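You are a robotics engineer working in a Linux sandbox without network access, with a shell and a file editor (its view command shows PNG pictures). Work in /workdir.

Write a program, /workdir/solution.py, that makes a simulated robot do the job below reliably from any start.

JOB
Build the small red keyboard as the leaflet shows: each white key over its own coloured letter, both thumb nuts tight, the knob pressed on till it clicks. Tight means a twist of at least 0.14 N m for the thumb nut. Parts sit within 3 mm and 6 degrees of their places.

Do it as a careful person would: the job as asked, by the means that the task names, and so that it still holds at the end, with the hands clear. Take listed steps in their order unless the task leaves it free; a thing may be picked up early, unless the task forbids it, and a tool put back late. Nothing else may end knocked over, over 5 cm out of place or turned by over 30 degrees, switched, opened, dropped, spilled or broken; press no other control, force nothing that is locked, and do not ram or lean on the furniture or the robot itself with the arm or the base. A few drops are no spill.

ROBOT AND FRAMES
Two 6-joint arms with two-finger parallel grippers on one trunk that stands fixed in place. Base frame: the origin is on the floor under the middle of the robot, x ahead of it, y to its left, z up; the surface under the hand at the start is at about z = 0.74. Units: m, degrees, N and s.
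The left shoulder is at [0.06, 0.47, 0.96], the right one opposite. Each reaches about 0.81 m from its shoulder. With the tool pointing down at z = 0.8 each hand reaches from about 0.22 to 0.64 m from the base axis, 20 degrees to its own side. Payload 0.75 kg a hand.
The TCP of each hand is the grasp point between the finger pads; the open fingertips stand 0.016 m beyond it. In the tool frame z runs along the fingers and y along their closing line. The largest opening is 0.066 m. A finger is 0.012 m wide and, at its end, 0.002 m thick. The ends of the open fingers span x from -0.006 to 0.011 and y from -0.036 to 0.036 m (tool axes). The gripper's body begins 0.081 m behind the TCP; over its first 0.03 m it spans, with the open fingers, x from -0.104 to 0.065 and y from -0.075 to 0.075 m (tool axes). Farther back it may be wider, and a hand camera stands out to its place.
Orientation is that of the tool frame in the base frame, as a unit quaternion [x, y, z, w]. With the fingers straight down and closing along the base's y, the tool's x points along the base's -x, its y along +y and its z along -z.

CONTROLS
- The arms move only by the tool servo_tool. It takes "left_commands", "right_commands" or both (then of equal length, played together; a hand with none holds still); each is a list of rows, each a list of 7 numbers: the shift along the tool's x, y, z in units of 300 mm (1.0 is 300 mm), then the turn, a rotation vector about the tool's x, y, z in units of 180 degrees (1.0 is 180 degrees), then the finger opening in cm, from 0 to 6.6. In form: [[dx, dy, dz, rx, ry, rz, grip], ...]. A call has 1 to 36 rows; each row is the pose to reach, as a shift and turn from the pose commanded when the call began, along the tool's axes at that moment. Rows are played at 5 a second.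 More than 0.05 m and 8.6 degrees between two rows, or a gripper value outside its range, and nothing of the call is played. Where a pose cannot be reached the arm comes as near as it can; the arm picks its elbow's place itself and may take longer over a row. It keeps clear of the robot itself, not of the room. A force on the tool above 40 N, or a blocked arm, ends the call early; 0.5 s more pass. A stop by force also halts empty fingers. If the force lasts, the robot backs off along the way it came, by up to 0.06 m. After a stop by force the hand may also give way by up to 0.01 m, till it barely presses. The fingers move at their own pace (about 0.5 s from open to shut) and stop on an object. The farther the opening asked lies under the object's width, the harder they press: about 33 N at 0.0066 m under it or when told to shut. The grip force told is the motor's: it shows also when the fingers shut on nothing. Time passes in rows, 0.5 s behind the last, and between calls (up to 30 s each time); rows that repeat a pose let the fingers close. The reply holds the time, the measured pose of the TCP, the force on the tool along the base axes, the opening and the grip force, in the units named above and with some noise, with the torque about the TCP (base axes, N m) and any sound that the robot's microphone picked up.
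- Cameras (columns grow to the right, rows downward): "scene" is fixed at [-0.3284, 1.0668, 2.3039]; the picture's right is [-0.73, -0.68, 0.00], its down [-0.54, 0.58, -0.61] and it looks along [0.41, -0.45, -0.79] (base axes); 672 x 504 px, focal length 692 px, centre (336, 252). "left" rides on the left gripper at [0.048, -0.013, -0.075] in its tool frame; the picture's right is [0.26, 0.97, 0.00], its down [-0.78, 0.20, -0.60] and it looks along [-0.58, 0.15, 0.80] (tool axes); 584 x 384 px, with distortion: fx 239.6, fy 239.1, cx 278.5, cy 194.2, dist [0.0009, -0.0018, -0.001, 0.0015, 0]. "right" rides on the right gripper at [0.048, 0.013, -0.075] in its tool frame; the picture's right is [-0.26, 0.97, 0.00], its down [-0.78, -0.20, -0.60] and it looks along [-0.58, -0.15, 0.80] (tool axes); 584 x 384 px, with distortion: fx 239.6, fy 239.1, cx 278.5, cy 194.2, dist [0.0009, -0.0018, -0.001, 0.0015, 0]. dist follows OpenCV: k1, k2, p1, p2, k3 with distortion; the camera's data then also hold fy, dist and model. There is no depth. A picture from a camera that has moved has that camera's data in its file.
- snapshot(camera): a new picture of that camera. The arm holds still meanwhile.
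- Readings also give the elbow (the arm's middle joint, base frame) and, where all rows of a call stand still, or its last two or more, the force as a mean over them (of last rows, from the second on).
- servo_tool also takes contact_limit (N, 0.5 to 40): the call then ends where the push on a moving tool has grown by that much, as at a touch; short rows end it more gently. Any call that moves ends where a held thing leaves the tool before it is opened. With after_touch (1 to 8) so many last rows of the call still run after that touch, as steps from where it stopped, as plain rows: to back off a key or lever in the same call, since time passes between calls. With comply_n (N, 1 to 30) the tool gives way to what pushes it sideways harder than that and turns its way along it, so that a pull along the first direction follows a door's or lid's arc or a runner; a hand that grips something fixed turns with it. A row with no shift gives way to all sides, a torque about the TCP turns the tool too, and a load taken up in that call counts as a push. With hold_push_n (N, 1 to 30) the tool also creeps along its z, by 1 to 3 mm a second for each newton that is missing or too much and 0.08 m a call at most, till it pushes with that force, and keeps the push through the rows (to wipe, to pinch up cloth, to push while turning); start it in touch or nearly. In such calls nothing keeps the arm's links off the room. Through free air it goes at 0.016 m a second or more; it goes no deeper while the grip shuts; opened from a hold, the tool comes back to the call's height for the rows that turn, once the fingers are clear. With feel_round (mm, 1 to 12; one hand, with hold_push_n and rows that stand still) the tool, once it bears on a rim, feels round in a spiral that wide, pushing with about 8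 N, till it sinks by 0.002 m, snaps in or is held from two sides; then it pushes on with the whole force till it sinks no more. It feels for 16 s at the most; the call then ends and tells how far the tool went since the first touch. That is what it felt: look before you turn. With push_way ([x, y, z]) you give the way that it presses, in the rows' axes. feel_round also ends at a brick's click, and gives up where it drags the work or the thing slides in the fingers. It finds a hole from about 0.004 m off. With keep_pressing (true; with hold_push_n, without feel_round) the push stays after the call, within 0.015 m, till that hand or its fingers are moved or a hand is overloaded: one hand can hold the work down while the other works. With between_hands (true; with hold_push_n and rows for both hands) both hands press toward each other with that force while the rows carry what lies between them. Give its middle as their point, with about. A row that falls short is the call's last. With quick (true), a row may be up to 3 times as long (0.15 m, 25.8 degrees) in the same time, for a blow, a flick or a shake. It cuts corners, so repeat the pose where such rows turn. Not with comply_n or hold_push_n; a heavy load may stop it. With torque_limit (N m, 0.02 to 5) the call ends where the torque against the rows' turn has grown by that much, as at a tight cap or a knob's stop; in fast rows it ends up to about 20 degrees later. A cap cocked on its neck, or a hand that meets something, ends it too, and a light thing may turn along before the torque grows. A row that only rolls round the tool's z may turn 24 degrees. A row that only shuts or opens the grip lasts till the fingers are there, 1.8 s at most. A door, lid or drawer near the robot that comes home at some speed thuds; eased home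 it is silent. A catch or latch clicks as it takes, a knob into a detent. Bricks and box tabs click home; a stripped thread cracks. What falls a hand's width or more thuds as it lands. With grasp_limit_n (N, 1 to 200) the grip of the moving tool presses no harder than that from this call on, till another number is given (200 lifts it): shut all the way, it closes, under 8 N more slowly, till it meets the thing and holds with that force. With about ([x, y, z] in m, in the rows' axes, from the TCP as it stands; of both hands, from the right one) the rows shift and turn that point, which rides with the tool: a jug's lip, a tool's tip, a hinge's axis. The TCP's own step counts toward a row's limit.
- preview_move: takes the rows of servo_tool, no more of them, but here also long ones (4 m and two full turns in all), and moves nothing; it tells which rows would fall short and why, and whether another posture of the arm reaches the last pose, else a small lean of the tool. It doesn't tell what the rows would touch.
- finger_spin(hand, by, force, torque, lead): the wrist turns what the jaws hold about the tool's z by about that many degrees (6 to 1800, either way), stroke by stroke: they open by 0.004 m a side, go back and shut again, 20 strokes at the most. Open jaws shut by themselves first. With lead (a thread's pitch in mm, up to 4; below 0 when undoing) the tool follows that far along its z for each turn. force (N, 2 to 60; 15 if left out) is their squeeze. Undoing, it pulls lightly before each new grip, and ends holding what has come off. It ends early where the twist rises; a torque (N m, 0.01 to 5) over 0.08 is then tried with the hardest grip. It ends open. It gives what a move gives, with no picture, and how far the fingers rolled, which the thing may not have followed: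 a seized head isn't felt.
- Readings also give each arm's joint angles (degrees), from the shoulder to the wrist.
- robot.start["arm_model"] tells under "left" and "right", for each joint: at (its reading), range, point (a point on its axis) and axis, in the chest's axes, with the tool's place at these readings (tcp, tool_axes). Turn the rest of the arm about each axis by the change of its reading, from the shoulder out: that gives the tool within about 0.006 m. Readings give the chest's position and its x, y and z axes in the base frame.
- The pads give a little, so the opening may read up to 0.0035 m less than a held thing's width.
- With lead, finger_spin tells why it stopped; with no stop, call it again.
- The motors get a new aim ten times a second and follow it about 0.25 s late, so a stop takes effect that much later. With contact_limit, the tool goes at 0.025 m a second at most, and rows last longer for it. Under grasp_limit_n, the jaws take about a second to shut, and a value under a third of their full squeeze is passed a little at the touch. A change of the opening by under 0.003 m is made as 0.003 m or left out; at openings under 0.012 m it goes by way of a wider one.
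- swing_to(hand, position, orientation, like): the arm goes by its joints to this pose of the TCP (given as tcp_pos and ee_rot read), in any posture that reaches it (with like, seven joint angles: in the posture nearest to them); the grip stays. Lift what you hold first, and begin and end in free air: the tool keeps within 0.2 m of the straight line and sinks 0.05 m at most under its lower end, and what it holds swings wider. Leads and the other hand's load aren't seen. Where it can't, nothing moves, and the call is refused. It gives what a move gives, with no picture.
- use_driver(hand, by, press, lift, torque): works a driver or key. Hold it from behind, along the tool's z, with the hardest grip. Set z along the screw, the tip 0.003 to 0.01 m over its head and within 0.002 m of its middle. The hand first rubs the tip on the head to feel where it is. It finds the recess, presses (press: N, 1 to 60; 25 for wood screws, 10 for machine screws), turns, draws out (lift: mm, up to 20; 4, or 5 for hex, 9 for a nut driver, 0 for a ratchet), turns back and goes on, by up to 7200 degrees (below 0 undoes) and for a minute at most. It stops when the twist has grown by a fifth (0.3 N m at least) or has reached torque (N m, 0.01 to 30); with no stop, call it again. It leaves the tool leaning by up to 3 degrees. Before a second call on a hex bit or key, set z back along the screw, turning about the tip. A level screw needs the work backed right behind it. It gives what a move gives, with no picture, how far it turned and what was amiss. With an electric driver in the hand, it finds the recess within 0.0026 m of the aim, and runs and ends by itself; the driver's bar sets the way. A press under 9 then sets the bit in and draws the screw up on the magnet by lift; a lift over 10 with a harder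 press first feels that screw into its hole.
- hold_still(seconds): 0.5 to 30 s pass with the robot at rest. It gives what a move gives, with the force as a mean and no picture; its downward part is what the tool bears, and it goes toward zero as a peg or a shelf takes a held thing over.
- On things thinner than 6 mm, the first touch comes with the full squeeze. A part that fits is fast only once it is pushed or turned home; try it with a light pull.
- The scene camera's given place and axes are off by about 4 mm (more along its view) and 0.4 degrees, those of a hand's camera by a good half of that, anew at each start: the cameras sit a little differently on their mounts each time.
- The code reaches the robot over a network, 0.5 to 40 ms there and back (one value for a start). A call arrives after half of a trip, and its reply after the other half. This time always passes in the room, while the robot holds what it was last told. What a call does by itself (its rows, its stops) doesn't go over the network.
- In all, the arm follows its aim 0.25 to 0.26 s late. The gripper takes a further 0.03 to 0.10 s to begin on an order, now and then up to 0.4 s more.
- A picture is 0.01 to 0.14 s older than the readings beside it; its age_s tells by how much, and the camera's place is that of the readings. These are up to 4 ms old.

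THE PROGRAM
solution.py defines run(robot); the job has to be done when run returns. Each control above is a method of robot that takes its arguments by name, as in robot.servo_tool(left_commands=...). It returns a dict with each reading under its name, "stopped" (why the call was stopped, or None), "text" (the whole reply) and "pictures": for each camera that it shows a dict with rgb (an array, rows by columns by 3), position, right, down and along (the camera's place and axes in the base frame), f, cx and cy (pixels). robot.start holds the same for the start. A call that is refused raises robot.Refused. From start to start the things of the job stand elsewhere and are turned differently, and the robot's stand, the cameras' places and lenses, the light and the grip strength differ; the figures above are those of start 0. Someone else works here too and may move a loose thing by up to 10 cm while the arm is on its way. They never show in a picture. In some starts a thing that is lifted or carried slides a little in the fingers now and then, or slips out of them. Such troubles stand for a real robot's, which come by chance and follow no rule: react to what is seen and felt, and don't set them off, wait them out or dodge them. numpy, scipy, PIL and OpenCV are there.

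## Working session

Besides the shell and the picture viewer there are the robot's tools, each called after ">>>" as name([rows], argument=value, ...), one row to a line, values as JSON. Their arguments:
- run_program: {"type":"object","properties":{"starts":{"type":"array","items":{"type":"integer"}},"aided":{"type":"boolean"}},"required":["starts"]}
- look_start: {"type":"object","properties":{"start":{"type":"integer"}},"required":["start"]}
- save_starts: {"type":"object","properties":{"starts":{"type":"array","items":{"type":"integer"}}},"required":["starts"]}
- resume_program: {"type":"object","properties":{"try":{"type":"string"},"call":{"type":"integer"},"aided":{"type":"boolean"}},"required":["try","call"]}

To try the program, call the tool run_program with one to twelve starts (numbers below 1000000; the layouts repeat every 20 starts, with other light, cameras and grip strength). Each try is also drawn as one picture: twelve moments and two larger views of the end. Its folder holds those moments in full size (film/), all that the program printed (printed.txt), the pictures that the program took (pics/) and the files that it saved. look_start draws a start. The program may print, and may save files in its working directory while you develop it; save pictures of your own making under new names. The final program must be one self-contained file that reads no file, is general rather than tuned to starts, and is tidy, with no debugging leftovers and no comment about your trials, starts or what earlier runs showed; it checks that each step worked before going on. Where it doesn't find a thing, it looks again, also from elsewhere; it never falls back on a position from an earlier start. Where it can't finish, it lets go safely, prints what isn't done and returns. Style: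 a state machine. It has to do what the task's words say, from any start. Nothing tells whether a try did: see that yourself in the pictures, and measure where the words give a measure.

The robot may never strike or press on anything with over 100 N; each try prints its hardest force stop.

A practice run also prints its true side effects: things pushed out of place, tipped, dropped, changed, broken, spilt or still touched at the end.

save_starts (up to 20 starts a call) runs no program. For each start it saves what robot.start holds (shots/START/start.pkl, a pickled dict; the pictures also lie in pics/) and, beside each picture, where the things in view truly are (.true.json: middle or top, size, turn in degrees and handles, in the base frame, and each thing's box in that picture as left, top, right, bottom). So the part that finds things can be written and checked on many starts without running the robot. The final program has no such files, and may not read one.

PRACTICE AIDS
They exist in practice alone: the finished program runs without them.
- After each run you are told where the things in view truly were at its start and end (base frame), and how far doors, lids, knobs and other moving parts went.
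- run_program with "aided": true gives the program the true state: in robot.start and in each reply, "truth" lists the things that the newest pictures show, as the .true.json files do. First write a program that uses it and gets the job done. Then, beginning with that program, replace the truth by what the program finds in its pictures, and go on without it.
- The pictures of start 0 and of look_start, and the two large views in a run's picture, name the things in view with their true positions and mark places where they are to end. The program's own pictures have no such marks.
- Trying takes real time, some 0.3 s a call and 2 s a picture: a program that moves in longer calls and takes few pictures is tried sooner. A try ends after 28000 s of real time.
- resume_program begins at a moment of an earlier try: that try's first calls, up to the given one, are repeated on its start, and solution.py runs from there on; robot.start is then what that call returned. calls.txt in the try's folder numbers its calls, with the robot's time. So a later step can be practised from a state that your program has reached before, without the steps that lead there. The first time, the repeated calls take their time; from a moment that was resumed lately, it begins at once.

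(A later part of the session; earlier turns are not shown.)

```bash
cd /workdir && cat src/80_builder.py
```

```text
# ---------------------------------------------------------------------------
# The job, as a state machine: each state is a method that gives the next one.
# ---------------------------------------------------------------------------

class Step:
    """A part's seat in the case's frame and the holes that lead it there.

    The holes meet their pins at `touch` over the seat; the fingertips have to stay `tips` over it.
    """

    def __init__(self, name, kind, seat, holes, touch, tips):
        self.name, self.kind, self.seat, self.holes, self.touch, self.tips = name, kind, seat, holes, touch, tips


STEPS = (
    [Step(f'white key {note}', note, shift(x, -20, BED), [(sum(TAILS[note]) / 2, 56.5, 0), (0, -35.5, 0)], 19, 22)
     for note, x in WHITE_PLACES.items()]
    + [Step(f'black key {number}', 'black', shift(x, 5, BED), [(0, 31.5, 0), (0, -26.5, 0)], 19, 22.5)
       for number, x in enumerate(BLACK_PLACES, 1)]
    + [Step('rail', 'rail', shift(0, PIN_ROW, DECK) @ turn(Z, 90), [(0, STUD_SPAN, 0), (0, -STUD_SPAN, 0)], 23.5, 5)]
    + [Step(f'{side} thumb nut', 'nut', shift(x, PIN_ROW, DECK + 14), [(0, 0, 0)], 9.3, 4)
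       for side, x in (('left', -STUD_SPAN), ('right', STUD_SPAN))]
    + [Step('knob', 'knob', shift(*SHAFT, 39.5), [(0, 0, 0)], 9.5, 4)])

PADS, IN_HAND = shift(z=12), stiffness([3, 0.7, 3], [2, 4, 1.2])
ON_PINS = stiffness([0.2, 0.3, 4], [3, 0.4, 0.25])
WOUND_BACK, STROKE, TIGHT = 125.0, 285.0, 0.14
TROUBLES_PER_STEP, SEARCHES = 14, 6


class Builder:
    def __init__(self, robot):
        self.robot, self.bench, self.steps = robot, Bench(robot), list(STEPS)
        self.part = self.plan = self.origin = self.focus = None
        self.pictures, self.failed, self.troubles, self.misses, self.searches = [], [], 0, 0, 0
        self.resume = self.calibrate

    def run(self):
        state = self.calibrate
        while state:
            try:
                state = state()
            except (Trouble, self.robot.Refused) as trouble:
                self.troubles += 1
                print(f'{state.__name__}: {trouble}')
                state = self.recover if self.troubles < TROUBLES_PER_STEP + 4 else None
        print('Not done: ' + ', '.join(step.name for step in self.steps) if self.steps else 'The keyboard is built.')

    @property
    def step(self):
        return self.steps[0]

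    # Getting to know the bench

    def calibrate(self):
        bench = self.bench
        if not bench.sightings:
            bench.sight_case(bench.left.picture(self.robot.start['pictures']['left']))
        for arm in bench.arms:
            for picture in bench.tour(arm, CASE_VIEWS[arm.side]):
                bench.sight_case(picture)
            if sum(sighting.picture.arm is arm for sighting in bench.sightings) < 2:
                raise Trouble(f'the {arm.side} camera does not make out the case')
        self.resume = self.survey
        return self.survey

    def survey(self):
        bench = self.bench
        areas = bench.side_areas(0)
        bench.sight_keys(areas)
        bench.take_stock(areas, False)
        bench.find_boards(areas)
        bench.take_stock(areas, True)
        self.resume = self.draw_near
        return self.draw_near

    def draw_near(self):
        """Pull the case by its front lip if the left arm cannot get over its far stud."""
        bench, arm = self.bench, self.bench.left
        far_stud = shift(STUD_SPAN, PIN_ROW, 100) @ DOWN
        pull = next((pull for pull in range(44) if arm.chain.spare_reach(bench.case.pose @ shift(y=-pull) @ far_stud) > 12), 44)
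        self.resume = self.choose
        if pull:
            lip = bench.case.pose @ shift(0, -93.35, BED + 1.5) @ turn(Z, 180) @ DOWN @ shift(*-TIP)
            arm.opening = 24
            bench.travel(arm, shift(z=30) @ lip)
            arm.settle(shift(z=8) @ lip, [TIP], 1)
            arm.move(lip, pace=3, learn=0)
            arm.grip(0)
            arm.move(shift(*-pull * bench.case.pose[:3, 1]) @ lip, pace=3, learn=0)
            arm.relax()
            arm.grip(20)
            bench.find_case_again()
        return self.choose

    def search(self):
        """Look for missing parts: near where one was last, then everywhere, and again from other sides."""
        bench = self.bench
        if self.searches == SEARCHES:
            print(f'{self.step.name}: not found')
            return self.finish
        yaw = (0, 60, -60)[self.searches // 2]
        if self.searches % 2 == 0 and self.focus is not None:
            arm, centre = bench.nearest_arm(self.focus), np.r_[self.focus[:2], TABLE + 15]
            pictures = [bench.look_at(arm, centre + (x, y, 0), yaw + more, 10, 220)
                        for x, y, more in ((-50, 0, 0), (40, 60, 30), (40, -60, -30))]
            areas = [(pictures, centre, 150)]
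        else:
            areas = bench.side_areas(yaw)
            bench.find_boards(areas)
        self.searches += 1
        for area in areas:
            bench.revise(*area)
        for toppled in (False, True):
            bench.take_stock(areas, toppled)
        return self.choose

    # Fetching a part

    def plan_for(self, part):
        return Planner(self.bench, part, self.step.seat, self.failed).best()

    def choose(self):
        if not self.steps or self.troubles >= TROUBLES_PER_STEP:
            return self.finish
        parts = [thing for thing in self.bench.loose if thing.kind == self.step.kind]
        for self.part in sorted(parts, key=lambda part: (part is not self.part, -part.middle[1])):
            self.plan = self.plan_for(self.part)
            if self.plan:
                return self.inspect
        if parts:
            self.focus = parts[0].middle
            print(f'{self.step.name}: no way to grip it')
        return self.search

    def forget_part(self):
        self.focus = self.part.middle
        self.bench.things.remove(self.part)
        return self.search

    def inspect(self):
        """Look at the part from near by, and plan anew from what is seen."""
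        bench, part, arm = self.bench, self.part, self.plan.arm
        arm.opening = FULLY_OPEN
        self.pictures = []
        for yaw in (0, 50):
            self.pictures.append(bench.look_at(arm, part.middle, yaw, 5, 175))
            found = best_reading(self.pictures, part, bench.scene(part), True)
            if found.score > (CONVINCING if part.kind in ROUND else 0.55):
                break
        if found.score < BELIEVABLE:
            bench.doubted.append(part)
            return self.forget_part()
        part.pose = found.pose
        for other in bench.loose:
            if other is not part and np.linalg.norm(other.middle - part.middle) < 90:
                found = best_reading(self.pictures, other, bench.scene(other), False)
                other.pose = found.pose if found.score > 0.5 else other.pose
        self.plan = self.plan_for(part)
        return self.pick if self.plan else self.choose

    def pick(self):
        bench, part, arm, grasp = self.bench, self.part, self.plan.arm, self.plan.grasp
        part.pose = part.pose @ self.plan.symmetry
        tips = apply(part.pose @ grasp.tool, TIP)
        clear = Relief(bench.case.middle, bench.scene()).highest(tips, grasp.opening / 2 + 12) - tips[2] + 5
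        arm.opening = grasp.opening
        bench.travel(arm, shift(z=max(clear + 12, Planner.HOVER)) @ part.pose @ grasp.tool)
        found = fit_part([arm.look()], part.kind, part.pose, bench.scene(part), stiffness([3, 3, 1], [0.7, 0.7, 1.5]))
        if found.score < 0.3:
            bench.rise(arm)
            self.failed.append(grasp)
            return self.forget_part()
        part.pose = found.pose
        goal = part.pose @ grasp.tool
        self.failed.append(grasp)
        arm.settle(shift(z=clear) @ goal, [TIP], 0.7)
        arm.move(goal, pace=3, learn=0)
        if arm.tool[2, 3] > goal[2, 3] + 3:
            raise Trouble('the fingers do not get down beside the part')
        arm.grip(0, grasp_limit_n=200)
        if not -4 < arm.gap - grasp.width < 7:
            raise Trouble('the fingers have not closed on the part')
        self.failed.pop()
        self.origin, self.misses = part.pose, 0
        arm.load, arm.held = part, inverse(grasp.tool)
        arm.held[[0, 2], 3] = (inverse(arm.tool) @ part.pose)[[0, 2], 3]
        arm.move(shift(z=clear + 5) @ arm.tool, pace=6)
        return self.align if self.plan.rest is None else self.set_down

    def see_load(self, arm):
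        """Find from a new picture how the part sits in the fingers; tells whether it could be made out."""
        picture, part = arm.look(), arm.load
        self.pictures = [picture]

        def fitted(along=0.0, deeper=0.0, pitch=0.0):
            in_pads = shift(along, 0, deeper) @ turn(Y, pitch) @ inverse(PADS) @ arm.held
            return fit([picture], part.body, picture.tool @ PADS @ in_pads, carried(IN_HAND, in_pads), self.bench.scene(part), 20)

        found = fitted()
        if found.score < 0.68:
            slid = [fitted(*slide) for slide in product((-8, 0, 8), (0, 6), range(-40, 41, 10))]
            found = max([found] + slid, key=lambda other: other.score * min(1, other.extent / 25) + 0.05 * (other is found))
        if found.score > 0.5:
            arm.held, part.pose = inverse(picture.tool) @ found.pose, found.pose
        return found.score > 0.5

    def let_go(self, arm, slack):
        arm.load = None
        arm.grip(arm.gap + 2 * slack)

    def set_down(self):
        bench, arm, rest = self.bench, self.plan.arm, self.plan.rest
        bench.travel(arm, shift(z=Planner.HOVER + 10) @ rest @ self.plan.grasp.tool)
        self.see_load(arm)
        goal = rest @ inverse(arm.held)
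        arm.move(shift(z=30) @ goal, pace=8)
        with suppress(Stopped):
            arm.move(shift(z=0.3) @ goal, pace=3, learn=0)
        self.let_go(arm, (self.plan.grasp.opening - self.plan.grasp.width) / 2)
        self.part.pose = rest
        arm.move(shift(z=self.part.top - apply(arm.tool, TIP)[2] + 8) @ arm.tool, pace=5)
        return self.choose

    # Building a part in

    def goal(self, height):
        """The tool's pose that holds the part so far over its seat."""
        arm = self.bench.left
        T = self.bench.case.pose @ shift(z=height) @ self.step.seat
        if self.step.kind in ROUND:
            T = T @ turn(Z, self.yaw)
        return T @ inverse(arm.held)

    def align(self):
        """Bring the held part to rest just over its pins."""
        bench, arm, step = self.bench, self.bench.left, self.step
        if step.kind in ROUND:
            self.yaw = 0.0
            T = self.goal(step.touch)
            self.yaw = wrapped(heading(arm.rolled(T, WOUND_BACK if step.kind == 'nut' else 30)[:3, 0]) - heading(T[:3, 0]))
        bench.travel(arm, self.goal(step.touch + 16))
        if not self.see_load(arm) or degrees_between(arm.held[:3, 2], -Z) > 12:
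            raise Trouble('the part does not sit in the fingers as it should')
        if not bench.follow_case(self.pictures[0]):
            bench.find_case_again()
            raise Trouble('the case was not where it had been')
        arm.settle(self.goal(step.touch + 3.5), apply(arm.held, step.holes), 0.45)
        return {'nut': self.screw, 'knob': self.press}.get(step.kind, self.insert)

    def off_seat(self, T, height=0.0):
        """How far the worst of a part's holes is, sideways and in height, from a place over its seat."""
        seat = self.bench.case.pose @ shift(z=height) @ self.step.seat
        off = apply(T, self.step.holes) - apply(seat, self.step.holes)
        return np.linalg.norm(off[:, :2], axis=1).max(), np.abs(off[:, 2]).max()

    def insert(self):
        arm, step = self.bench.left, self.step
        height = max(1.0, step.tips - apply(inverse(arm.held), TIP)[2])
        arm.move(self.goal(step.touch - 7), pace=1.5, learn=0)
        arm.move(self.goal(height), pace=3, learn=0)
        if not self.see_load(arm) or max(self.off_seat(self.part.pose, height)) > 3.5:
            raise Trouble('the part has not gone onto its pins')
        self.let_go(arm, 3)
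        self.part.pose = self.bench.case.pose @ step.seat
        arm.move(shift(z=25) @ arm.tool, pace=6)
        return self.check

    def check(self):
        """See that the part sits in its seat."""
        bench, arm, part = self.bench, self.bench.left, self.part
        arm.opening = FULLY_OPEN
        self.pictures = []
        for yaw in (-60, 50) if part.kind in NOTES + ('black',) else (0, 50):
            self.pictures.append(bench.look_at(arm, part.middle, yaw, 10, 170))
            bench.follow_case(self.pictures[-1])
            found = fit(self.pictures, part.body, bench.case.pose @ self.step.seat, ON_PINS, bench.scene(part), 14)
            if found.score > 0.5 and max(self.off_seat(found.pose)) < 3:
                part.seat = self.steps.pop(0).seat
                bench.place_case(bench.case.pose)
                self.failed, self.troubles, self.searches, self.resume = [], 0, 0, self.choose
                return self.choose
        part.pose = found.pose
        raise Trouble('the part does not sit in its seat')

    def press(self):
        """Push the knob onto its shaft till it clicks."""
        arm = self.bench.left
        arm.move(self.goal(self.step.touch - 3), pace=1, learn=0)
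        clicked = any(arm.push(force) for force in (10, 16, 22))
        arm.relax()
        self.see_load(arm)
        if not clicked and self.off_seat(self.part.pose)[1] > 1.5:
            raise Trouble('the knob has not clicked')
        self.let_go(arm, 6)
        arm.move(shift(z=25) @ arm.tool, pace=6)
        return self.check

    def stroke(self, degrees, pace, squeeze, torque):
        """Turn the nut that lies between the fingers, and let go; tells whether the twist rose by so much."""
        arm = self.bench.left
        arm.grip(0, grasp_limit_n=squeeze)
        if arm.gap < 17:
            raise Trouble('the nut is not between the fingers')
        free = arm.roll(degrees, pace, torque_limit=torque)
        arm.relax()
        self.let_go(arm, 5.5)
        return not free

    def round_nut(self):
        """Bring the open fingers round the nut on its stud. Gives its height over the rail."""
        bench, arm, nut = self.bench, self.bench.left, self.part
        seat = bench.case.pose @ self.step.seat
        if np.linalg.norm(apply(arm.tool, TIP) - nut.middle) > 12:
            bench.travel(arm, shift(z=25) @ arm.rolled(seat @ DOWN @ shift(*-TIP), WOUND_BACK))
        pictures = []
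        for angle in (WOUND_BACK - 180, WOUND_BACK):
            arm.roll_to(angle)
            pictures.append(arm.look())
        found = fit(pictures, nut.body, nut.pose, stiffness([2, 2, 3], [1, 1, 0.1]), bench.scene(nut), 16)
        if found.score < 0.4 or self.off_seat(found.pose)[0] > 6:
            self.resume = self.choose
            raise Trouble('the nut is not on its stud')
        nut.pose = found.pose
        goal = arm.rolled(shift(*nut.pose[:2, 3], seat[2, 3] + 5) @ DOWN @ shift(*-TIP), WOUND_BACK)
        if arm.off(goal, [TIP]) > 0.8 or abs(arm.tool[2, 3] - goal[2, 3]) > 1.5:
            arm.grip(42)
            arm.settle(goal, [TIP], 0.6)
            arm.relax()
        return nut.pose[2, 3] - seat[2, 3]

    def screw(self):
        """Set the nut on its stud and give it the first turn."""
        arm = self.bench.left
        arm.move(self.goal(self.step.touch - 4.5), pace=1, learn=0)
        self.stroke(STROKE, 8, 12, 0.08)
        self.part.pose = self.bench.case.pose @ shift(z=5.5) @ self.step.seat
        self.resume = self.run_down
        return self.run_down

    def run_down(self):
        """Spin the nut down its stud till the twist rises."""
        arm = self.bench.left
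        self.round_nut()
        for _ in range(10):
            if self.stroke(STROKE, 8, 12, 0.08):
                self.part.pose = self.part.pose @ shift(z=-self.off_seat(self.part.pose)[1] / 2)
                return self.tighten
            arm.roll_to(WOUND_BACK)
        raise Trouble('the nut does not come to a stop')

    def tighten(self):
        """Turn the nut with the whole grip till the pads slip, and then try its twist."""
        arm = self.bench.left
        if self.round_nut() > 2:
            raise Trouble('the nut is not down on the rail')
        for _ in range(2):
            self.stroke(60, 2, 30, 0.45)
            arm.roll_to(WOUND_BACK)
        if not self.stroke(24, 1.5, 30, TIGHT):
            raise Trouble('the nut is not tight yet')
        arm.move(shift(z=25) @ arm.tool, pace=6)
        return self.check

    # Ending

    def recover(self):
        """After a trouble: get clear, and go on with what is still in the hand or look what has become of it."""
        bench, giving_up = self.bench, self.troubles >= TROUBLES_PER_STEP
        for arm in bench.arms:
            lost = arm.load and arm.gap < EMPTY_GAP
            if lost or (not arm.load and arm.opening == 0):
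                self.let_go(arm, 5)
            bench.rise(arm)
            if lost:
                return self.forget_part()
            if arm.load:
                self.misses += 1
                if self.misses > (1 if self.plan.rest is None else 2) or giving_up:
                    self.plan.rest = self.origin
                return self.align if self.plan.rest is None else self.set_down
        return self.finish if giving_up else self.resume

    def finish(self):
        for arm in self.bench.arms:
            self.bench.park(arm)


def run(robot):
    Builder(robot).run()
```

```bash
cd /workdir && cat src/50_arm.py src/55_calibration.py src/60_bench.py
```

```text
# ---------------------------------------------------------------------------
# The arms. Their joints read off by small constant angles, which pictures of
# the case reveal, and rest short of their aim by what friction holds back.
# ---------------------------------------------------------------------------

JOINTS = [0, 1, 3, 4, 5, 6]
DOWN = turn(Y, 180)
FRICTION = np.radians([0.25, 0.52, 0.38, 0.08, 0.1, 0.28])
RUN_UP = np.radians([0.7, -1.3, -0.9, -1.7, 2.2, 2.0])
EASING = (1, 1, 0.5, 0.25, 0.12, 0.06, 0.03, 0)
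FULLY_OPEN, EMPTY_GAP = 66.0, 5.0
TWIST_WEIGHT = np.r_[np.ones(3), np.full(3, 200.0 ** 2)]


class Trouble(Exception):
    """A step went otherwise than planned."""


class Stopped(Trouble):
    """An arm did not get to the end of a move."""


def read_pose(axes, position):
    return pose(Rotation.from_matrix(np.array(axes, float).T).as_matrix(), 1000 * np.array(position))


def camera_of(data):
    return read_pose([data['right'], data['down'], data['along']], data['position'])


def finger_body(gap):
    """The fingers in the tool's frame, as the hand's camera sees them."""
    def ring(corners, z, side):
        return [(x, side * (gap / 2 + y), z) for x, y in corners[::side]]

    blade = [(-31, 8), (16, 6.5), (24.5, 34), (-31, 34)], -58, [(-3.5, 0.2), (10, 0.2), (10, 2.3), (-3.5, 2.3)], 16.3
    knuckle = [(0, 8), (24, 8), (24, 31), (0, 31)], -58, [(0, 8), (25, 8), (25, 31), (0, 31)], -41
    return Body([Piece(ring(*part[:2], side), ring(*part[2:], side), 'finger', edges=None)
                 for part, side in product((blade, knuckle), (1, -1))])


class Chain:
    """An arm's kinematics."""

    def __init__(self, start, side):
        model, chest = start['arm_model'][side], read_pose(start['chest axes'], start['chest position'])
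        self.zero, self.limits = (np.radians(np.array(model[key])[JOINTS]) for key in ('at', 'range'))
        self.points = apply(chest, 1000 * np.array(model['point'])[JOINTS])
        self.axes = unit(np.array(model['axis'])[JOINTS]) @ chest[:3, :3].T
        self.tool = chest @ read_pose(model['tool_axes'], model['tcp'])
        shoulder, elbow, wrist = self.points[[1, 2, 4]]
        self.shoulder, self.wrist = shoulder, apply(inverse(self.tool), wrist)
        self.span = np.linalg.norm(elbow - shoulder) + np.linalg.norm(wrist - elbow)

    def forward(self, joints):
        """The tool's pose and its Jacobian."""
        R, at, axes, points = np.eye(3), np.zeros(3), [], []
        for axis, point, angle in zip(self.axes, self.points, joints - self.zero):
            axes.append(R @ axis)
            points.append(R @ point + at)
            R = R @ rotation(axis * angle)
            at = points[-1] - R @ point
        T = pose(R, at) @ self.tool
        return T, np.vstack([np.cross(axes, T[:3, 3] - points).T, np.transpose(axes)])

    def at(self, joints):
        return self.forward(joints)[0]

    def spare_reach(self, T):
        return self.span - np.linalg.norm(T[..., :3, :] @ np.r_[self.wrist, 1] - self.shoulder, axis=-1)

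    def solve(self, T, near=None):
        """The joints for a pose of the tool, or None."""
        if near is None:
            swing = heading(apply(T, self.wrist) - self.shoulder) - heading(self.points[4] - self.shoulder)
            near = np.radians([np.degrees(self.zero[0]) + wrapped(swing) * self.axes[0, 2], 30, 60, 0, 80, 0])
            here, J = self.forward(near)
            near[5] = np.radians(heading(here[:3, :3].T @ T[:3, 0])) * (J[3:, 5] @ here[:3, 2])
            joints = self.solve(T, near)
            return None if joints is None else np.r_[joints[:5], np.radians(wrapped(np.degrees(joints[5])))]
        joints = np.array(near)
        for _ in range(25):
            here, J = self.forward(joints)
            miss = np.r_[T[:3, 3] - here[:3, 3], cv2.Rodrigues(T[:3, :3] @ here[:3, :3].T)[0].ravel()]
            step = np.linalg.solve(J.T @ (J * TWIST_WEIGHT[:, None]) + 1e-2 * np.eye(6), J.T @ (TWIST_WEIGHT * miss))
            joints += step * min(1, 0.4 / (np.abs(step).max() + 1e-12))
            if np.abs(step).max() < 1e-4:
                return joints if np.abs(miss[:3]).max() < 0.3 else None
        return None


class Arm:
    def __init__(self, robot, side):
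        self.robot, self.side = robot, side
        self.chain = Chain(robot.start, side)
        self.offsets, self.opening = np.zeros(6), FULLY_OPEN
        self.load, self.held = None, np.eye(4)
        self.read(robot.start)
        self.aim = self.joints.copy()
        self.told_mount = inverse(self.chain.at(self.joints)) @ camera_of(robot.start['pictures'][side])
        self.mount = self.told_mount

    def read(self, reply):
        """Take in a reply; the joint angles are sharpened by the more finely given pose."""
        self.reply = reply
        joints = np.radians(np.array(self.reading('joint angles'))[JOINTS])
        here, J = self.chain.forward(joints)
        told = pose(Rotation.from_quat(self.reading('ee_rot')).as_matrix(), 1000 * np.array(self.reading('tcp_pos')))
        miss = np.r_[told[:3, 3] - here[:3, 3], rotation_vector(told @ here.T)]
        weight = stiffness(0.12, 0.05)
        self.joints = joints + np.linalg.solve(J.T @ weight @ J + np.eye(6) / np.radians(0.04) ** 2, J.T @ weight @ miss)
        self.gap = 1000 * self.reading('finger_gap')
        if self.load:
            self.load.pose = self.tool @ self.held

    def reading(self, name):
        return self.reply[f'{self.side}_{name}']

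    @property
    def tool(self):
        return self.chain.at(self.joints + self.offsets)

    def posture(self, T, spare=7.0):
        """Joint readings that put the tool at T, well away from limits and singular postures; or None."""
        joints = self.chain.solve(T) if self.chain.spare_reach(T) > spare else None
        if joints is None:
            return None
        joints = joints - self.offsets
        room = np.minimum(joints - self.chain.limits[:, 0], self.chain.limits[:, 1] - joints).min()
        return joints if room > np.radians(2) and joints[4] > np.radians(20) else None

    def rolled(self, T, degrees):
        """The pose T, turned about the tool's z so that the last joint reads so much."""
        joints = self.chain.solve(T)
        if joints is None:
            raise Trouble('a pose is out of reach')
        return self.chain.at(np.r_[joints[:5], np.radians(degrees) + self.offsets[5]])

    def line(self, first, last, pace):
        """Joint readings along a straight line between two postures, pace mm apart."""
        ends = [self.chain.at(joints)[:3, 3] for joints in (first, last)]
        change = last - first
        swing = np.abs(change[[0, 3, 5]]).sum() + abs(change[[1, 2, 4]].sum())
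        count = int(max(np.linalg.norm(ends[1] - ends[0]), np.degrees(swing) * 5) / pace) + 1
        path = []
        for share in np.arange(1, count) / count:
            joints = first + share * change
            straight = self.chain.solve(pose(self.chain.at(joints), ends[0] + share * (ends[1] - ends[0])), joints)
            path.append(joints if straight is None else straight)
        return path + [last]

    def aims_for(self, path):
        """Aims that lead a path by each joint's friction, at most a row apart; and which joints move."""
        aims, before, lean = [self.aim], self.joints, np.zeros(6)
        for joints in path:
            moving = np.abs(joints - before) > np.radians(0.1)
            lean, before = np.where(moving, np.sign(joints - before), lean), np.where(moving, joints, before)
            distance, angle = apart(self.chain.at(aims[-1]), self.chain.at(joints + lean * FRICTION))
            aims += list(np.linspace(aims[-1], joints + lean * FRICTION, int(max(distance / 44, angle / 7.8)) + 2)[1:])
        return aims[1:], lean != 0

    def follow(self, path, learn=1.0, **options):
        """Play a path of joint readings; learn is the share of the final miss that later moves allow for."""
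        aims, moved = self.aims_for(path)
        while aims:
            origin, rows = inverse(self.chain.at(self.aim)), []
            while aims and len(rows) < 19:
                self.aim = aims.pop(0)
                twist = to_twist(origin @ self.chain.at(self.aim))
                rows.append([*map(float, twist[:3] / 300), *map(float, twist[3:] / np.pi), self.opening / 10])
            if not self.play(rows + rows[-1:], **options):
                raise Stopped(f'the {self.side} arm was stopped: {self.reply["stopped"] or "out of reach"}')
        self.aim = self.aim + learn * moved * (self.joints - path[-1])

    def play(self, rows, **options):
        """One servo call; tells whether it ran to its end."""
        self.read(self.robot.servo_tool(**{f'{self.side}_commands': rows}, **options))
        short = self.reply['stopped'] or any('out of reach' in key for key in self.reply)
        self.aim = self.joints if short else self.aim
        if self.load and self.gap < EMPTY_GAP:
            raise Trouble('the part has slipped from the fingers')
        return not short

    def joints_for(self, T):
        joints = self.posture(T, spare=2.0)
        if joints is None:
            raise Trouble('a pose is out of reach')
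        return joints

    def move(self, *poses, pace=32.0, learn=1.0, **options):
        path = [self.joints]
        for T in poses:
            path += self.line(path[-1], self.joints_for(T), pace)
        self.follow(path[1:], learn, **options)

    def off(self, T, guides):
        """How far sideways the worst of some points of the tool's frame is from where T has it."""
        return np.linalg.norm((apply(self.tool, guides) - apply(T, guides))[:, :2], axis=1).max()

    def settle(self, T, guides, tolerance):
        """Ease down to a pose, always the same way, until the joints' scatter leaves the guides within tolerance."""
        joints = self.joints_for(T)
        for attempt in range(14):
            self.follow([joints + share * RUN_UP for share in EASING], learn=0.4 + 0.4 / (1 + attempt))
            if self.off(T, guides) < tolerance * (1 + attempt / 10) and abs(self.tool[2, 3] - T[2, 3]) < 1.5:
                return
        raise Trouble('the hand does not come to rest where it should')

    def relax(self):
        """Aim at where the joints are, so that they do not creep on when the arm is shaken."""
        self.follow([self.joints], learn=0)

    def roll(self, degrees, step, **options):
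        """Turn the last joint alone, clockwise seen from above; tells whether it went all the way."""
        calls = int(abs(degrees) / min(170, 34 * step)) + 1
        turns = np.linspace(0, degrees / calls, int(abs(degrees) / calls / step) + 2)[1:]
        rows = [[0.0] * 5 + [float(angle / 180), self.opening / 10] for angle in turns]
        for _ in range(calls):
            self.aim = self.aim - np.radians(turns[-1]) * np.eye(6)[5]
            if not self.play(rows + rows[-1:], **options):
                return False
        return True

    def roll_to(self, degrees):
        if abs(np.degrees(self.joints[5]) - degrees) > 5:
            self.roll(np.degrees(self.joints[5]) - degrees, 23)

    def push(self, force):
        """Press along the tool's z; tells whether something snapped in."""
        self.play([[0.0] * 6 + [self.opening / 10]] * 15, hold_push_n=force)
        self.aim = self.joints
        return any(sound in str(self.reply.get('heard')) for sound in ('snap', 'click'))

    def grip(self, opening, **options):
        self.opening = float(np.clip(opening, 0, FULLY_OPEN))
        self.play([[0.0] * 6 + [self.opening / 10]] * 3, **options)

    def look(self):
        self.read(self.robot.hold_still(seconds=0.5))
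        return self.picture(self.robot.snapshot(camera=self.side)['pictures'][self.side])

    def picture(self, data):
        joints = self.chain.solve(camera_of(data) @ inverse(self.told_mount), self.joints)
        picture = Picture(data, np.eye(4))
        picture.arm, picture.joints = self, self.joints if joints is None else joints
        picture.fingers = finger_body(self.gap)
        return self.placed(picture)

    def placed(self, picture):
        """Give a picture the place that the present calibration puts it at."""
        picture.tool = self.chain.at(picture.joints + self.offsets)
        picture.camera, picture.hidden = picture.tool @ self.mount, [(picture.fingers, picture.tool)]
        return picture

    def viewpoint(self, target, yaw, tilt, distance):
        """The tool's pose that shows a point in the part of the picture that the fingers leave free."""
        R = turn(Z, yaw) @ turn(Y, tilt) @ DOWN
        return shift(*target) @ R @ shift(*-apply(self.mount, distance * unit(np.array([0, -0.3, 1]))))


class Sighting:
    """A thing's pose as one picture shows it."""

    def __init__(self, picture, thing, found):
        self.picture, self.thing, self.seen = picture, thing, inverse(picture.camera) @ found.pose
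        floor = stiffness(0.15, 0.12) if thing.kind == 'case' else stiffness([0.4, 0.4, 1], 0.5)
        self.information = np.linalg.inv(np.linalg.inv(found.information + stiffness(50, 20)) + np.linalg.inv(floor))
        self.root, self.misfit = np.linalg.cholesky(self.information).T, 0.0


def calibrate(arms, sightings):
    """Fit the arms' joint offsets, their cameras' seats and the sighted things' poses; gives the sightings that agree."""
    usual = np.tile(np.r_[np.radians([1.5, 0.5, 0.7, 3, 3, 4]), [2.0] * 3, np.radians([0.25] * 3)], len(arms))
    groups = {}
    for sighting in sightings:
        groups.setdefault(sighting.thing, []).append(sighting)
    origins = {thing: levelled(thing.pose) if thing.kind in ('case', 'board') else thing.pose for thing in groups}
    priors = {thing: stiffness([200, 200, 0.5], [0.05, 0.05, 60]) if thing.kind in ('case', 'board')
              else stiffness(50, 20) for thing in groups}

    def misfits(x):
        for arm, own in zip(arms, x.reshape(-1, 12)):
            arm.offsets, arm.mount = own[:6], arm.told_mount @ from_twist(own[6:])
        for picture in {sighting.picture for sighting in sightings}:
            picture.arm.placed(picture)
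        rows = [x / usual]
        for thing, group in groups.items():
            twists = [to_twist(inverse(origins[thing]) @ one.picture.camera @ one.seen) for one in group]
            mean = np.linalg.solve(priors[thing] + sum(one.information for one in group),
                                   sum(one.information @ twist for one, twist in zip(group, twists)))
            thing.pose = origins[thing] @ from_twist(mean)
            rows.append(np.sqrt(priors[thing]) @ mean)
            for one, twist in zip(group, twists):
                rows.append(one.root @ (twist - mean))
                one.misfit = np.linalg.norm(rows[-1])
        return np.concatenate(rows)

    known = np.ravel([np.r_[arm.offsets, to_twist(inverse(arm.told_mount) @ arm.mount)] for arm in arms])
    misfits(least_squares(misfits, known, x_scale=usual, loss='soft_l1', f_scale=2, ftol=1e-4, max_nfev=50).x)
    worst = max(sighting.misfit for sighting in sightings)
    if worst > 7 and len(sightings) > 3:
        return calibrate(arms, [sighting for sighting in sightings if sighting.misfit < max(7, 0.7 * worst)])
    return sightings


# ---------------------------------------------------------------------------
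# The bench: what is known to lie where, and how the hands get about over it.
# ---------------------------------------------------------------------------

TIP = np.array([0, 0, 16.0])
PALM = np.array([(x, y, z) for x in np.linspace(-104, 65, 8) for y in np.linspace(-75, 75, 7) for z in (-81,)]
                + rectangle(-104, 65, -75, 75, -110) + rectangle(-104, 65, -75, 75, -140) + rectangle(25, 65, -35, 35, -60))
KIT = Counter(NOTES + ('black',) * 5 + ('rail', 'nut', 'nut', 'knob'))

# Views: a point in the case's frame, the hand's yaw and tilt, and the camera's distance.
CASE_VIEWS = {
    'left': [((0, -20), 0, 5, 260), ((0, -20), 30, 15, 230), ((-20, 0), 65, 20, 200), ((0, -20), 0, 30, 190),
             ((0, -20), -20, -20, 190), ((20, 0), -80, -10, 200), ((0, 0), -60, 30, 190), ((-50, -40), 0, 0, 160),
             ((50, -40), 0, 0, 160)],
    'right': [((40, -20), 60, -20, 340), ((40, -20), 100, -20, 320), ((70, -30), 70, -40, 260), ((70, -30), 20, -10, 340)]}
SIDE_POINTS = np.array([(200, -70), (200, 60), (315, 70), (430, 60), (430, -70), (315, -70)])
ROLLED_VIEWS = [((300, 10), *wish) for wish in ((-60, 25, 200), (70, -20, 190), (150, 10, 200), (0, -20, 160))]


class Bench:
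    def __init__(self, robot):
        self.left, self.right = self.arms = Arm(robot, 'left'), Arm(robot, 'right')
        self.case = Thing('case', shift(420, self.left.tool[1, 3], TABLE) @ turn(Z, -90))
        self.things, self.boards, self.sightings, self.doubted = [], [], [], []

    @property
    def loose(self):
        return [thing for thing in self.things if thing.seat is None]

    def scene(self, without=None):
        return scene_of(thing for thing in self.things + [self.case] if thing is not without)

    def place_case(self, T):
        self.case.pose = T
        for thing in self.things:
            thing.pose = thing.pose if thing.seat is None else T @ thing.seat

    def on_boards(self, points):
        inside = np.zeros(points.shape[:-1], bool)
        for board in self.boards:
            inside |= (np.abs(apply(inverse(board.pose), points)[..., :2]) < board.body.high[:2]).all(-1)
        return inside

    def ground(self, point):
        return TABLE + BOARD * (self.on_boards(point) or not self.boards)

    # Getting about

    def overreach(self, poses):
        """How far the palm gets into the room behind the kit, where the leaflet leans."""
        points = apply_each(poses.reshape(-1, 4, 4), PALM)
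        return (points[..., 0] - self.case.pose[0, 3] - 120 - 0.3 * (points[..., 2] - TABLE)).max(1).clip(0)

    def lacking_height(self, arm, T):
        """How far the hand at T, with its load, is under the height at which it clears everything."""
        points = np.vstack([PALM, TIP] + ([apply(arm.held, arm.load.body.corners)] if arm.load else []))
        highest = max([self.case.top] + [thing.top for thing in self.things if thing is not arm.load])
        return highest + 30 - apply(T, points)[:, 2].min()

    def raised(self, arm, T, height):
        """A pose so much higher, drawn in as far as the arm's reach asks."""
        T = shift(z=max(0.0, height)) @ T
        return shift(*unit(T[:3, 3] - arm.chain.shoulder) * min(0.0, 1.2 * (arm.chain.spare_reach(T) - 6))) @ T

    def rise(self, arm):
        if self.lacking_height(arm, arm.tool) > 10:
            arm.move(self.raised(arm, arm.tool, self.lacking_height(arm, arm.tool) + 3), pace=12)

    def park(self, arm):
        side = np.sign(arm.chain.shoulder[1])
        if side * arm.tool[1, 3] < 380:
            self.cross(arm, shift(340, 430 * side, 950) @ DOWN)

    def cross(self, arm, T):
        """Go up, over everything, and down to a pose."""
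        self.rise(arm)
        halfway = pose(between(arm.tool, T, 0.5), T[:3, 3]) if arm.tool[:3, 2] @ T[:3, 2] < 0.9 else T
        height = max(self.lacking_height(arm, T), self.lacking_height(arm, halfway))
        arm.move(self.raised(arm, T, height), pace=24 if arm.load else 32)
        if height > 2:
            arm.move(T, pace=12)

    def travel(self, arm, T):
        """Go to a pose, with the other arm out of the way."""
        other = self.right if arm is self.left else self.left
        if abs(T[1, 3] - other.tool[1, 3]) < 450:
            self.park(other)
        self.cross(arm, T)

    # Looking

    def view(self, arm, target, yaw=0.0, tilt=0.0, distance=180.0):
        """The viewpoint on a target that is nearest to the wished one and safe to reach; or None."""
        changes = product(range(-180, 180, 20), range(-50, 31, 10), (1, 1.25, 1.5))
        for more_yaw, more_tilt, farther in sorted(changes, key=lambda c: abs(c[0]) / 30 + abs(c[1]) / 10 + 6 * c[2]):
            T = arm.viewpoint(target, yaw + more_yaw, tilt + more_tilt, distance * farther)
            if (-50 < tilt + more_tilt < 35 and arm.chain.spare_reach(T) > 7 and self.lacking_height(arm, T) < 10
                    and not self.overreach(T) and arm.posture(T) is not None):
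                return T
        return None

    def look_at(self, arm, target, *wish):
        """A picture of a target; from where the hand is, if it can get to no better place."""
        T = self.view(arm, target, *wish)
        if T is not None:
            self.travel(arm, T)
        return arm.look()

    def tour(self, arm, views):
        for point, *wish in views:
            yield self.look_at(arm, apply(self.case.pose, (*point, 18)), *wish)

    def nearest_arm(self, point):
        return min(self.arms, key=lambda arm: np.linalg.norm(arm.chain.shoulder - point))

    def sight_case(self, picture):
        """Search a picture for the case, and let what is found improve the calibration."""
        first = not self.sightings
        found = None if first else find_case(picture, [self.case.pose])
        found = found or find_case(picture, level_guesses([picture], self.case, *((200, 32) if first else (60, 8))))
        found = found or find_case(picture, aim_guesses(picture, self.case.pose))
        if found:
            self.case.pose = found.pose if first else self.case.pose
            self.sightings = calibrate(self.arms, self.sightings + [Sighting(picture, self.case, found)])

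    def sight_keys(self, areas):
        """Let the white keys, which lie far from the case, improve the calibration."""
        pictures = [picture for area in areas for picture in area[0]]
        keys, sightings = detect(areas, NOTES, [self.case], self.ground, [], False), []
        for key in keys:
            others = scene_of(thing for thing in keys + [self.case] if thing is not key)
            for picture in best_views(pictures, key.body, key.pose, 7):
                found = fit([picture], key.body, key.pose, stiffness(6, 2), others, 14)
                sightings += [Sighting(picture, key, found)] * int(found.score > 0.7 and found.extent > 45)
        calibrate(self.arms, self.sightings + sightings)
        for picture in pictures:
            picture.arm.placed(picture)

    def side_areas(self, yaw):
        """Pictures of the table on both sides of the case."""
        areas = []
        for arm, side in zip(self.arms, (-1, 1)):
            views = [(point, yaw, 10, 220) for point in SIDE_POINTS * (side, 1)] + ROLLED_VIEWS * (side > 0)
            areas.append((list(self.tour(arm, views)), apply(self.case.pose, (320 * side, 0, 0)), 220))
        return areas

    def find_boards(self, areas):
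        boards = []
        for pictures, centre, _ in areas:
            board = Thing('board', pose(self.case.pose, centre))
            fits = [fit(pictures, board.body, T, stiffness([10, 10, 1], [0.3, 0.3, 3]), self.scene(), 12)
                    for T in level_guesses(pictures, board, 100, 28)]
            best = max(fits, key=lambda found: found.score)
            boards += [Thing('board', levelled(best.pose))] * int(best.score > 0.4)
        self.boards = max(boards, self.boards, key=len)

    def take_stock(self, areas, toppled):
        """Add the parts that the areas show to those that are known."""
        missing = list((KIT - Counter(thing.kind for thing in self.things)).elements())
        self.things += detect(areas, missing, self.things + [self.case], self.ground, self.doubted, toppled)

    def revise(self, pictures, centre, span):
        """Refit the loose parts round a point, and forget those that are not where they were."""
        for thing in [thing for thing in self.loose if np.linalg.norm(thing.middle - centre) < span]:
            found = best_reading(pictures, thing, self.scene(thing), False)
            if found.score > BELIEVABLE:
                thing.pose = found.pose
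            elif found.extent > 12:
                self.things.remove(thing)

    def follow_case(self, picture):
        """Refit the case, with what is built into it, in a near picture; tells whether it is where it was."""
        built = [piece.moved(thing.seat) for thing in self.things if thing.seat is not None for piece in thing.body.pieces]
        found = fit([picture], Body(self.case.body.pieces + built), levelled(self.case.pose),
                    stiffness([2, 2, 1], [0.05, 0.05, 0.7]), scene_of(self.loose), 8)
        if found.score > 0.55:
            self.place_case(found.pose)
        return found.score > 0.55

    def find_case_again(self):
        for view in CASE_VIEWS['left'][:3]:
            picture, = self.tour(self.left, [view])
            found = find_case(picture, level_guesses([picture], self.case, 120, 32), self.scene(self.case))
            if found:
                return self.place_case(levelled(found.pose))
        raise Trouble('the case is not to be seen')
```

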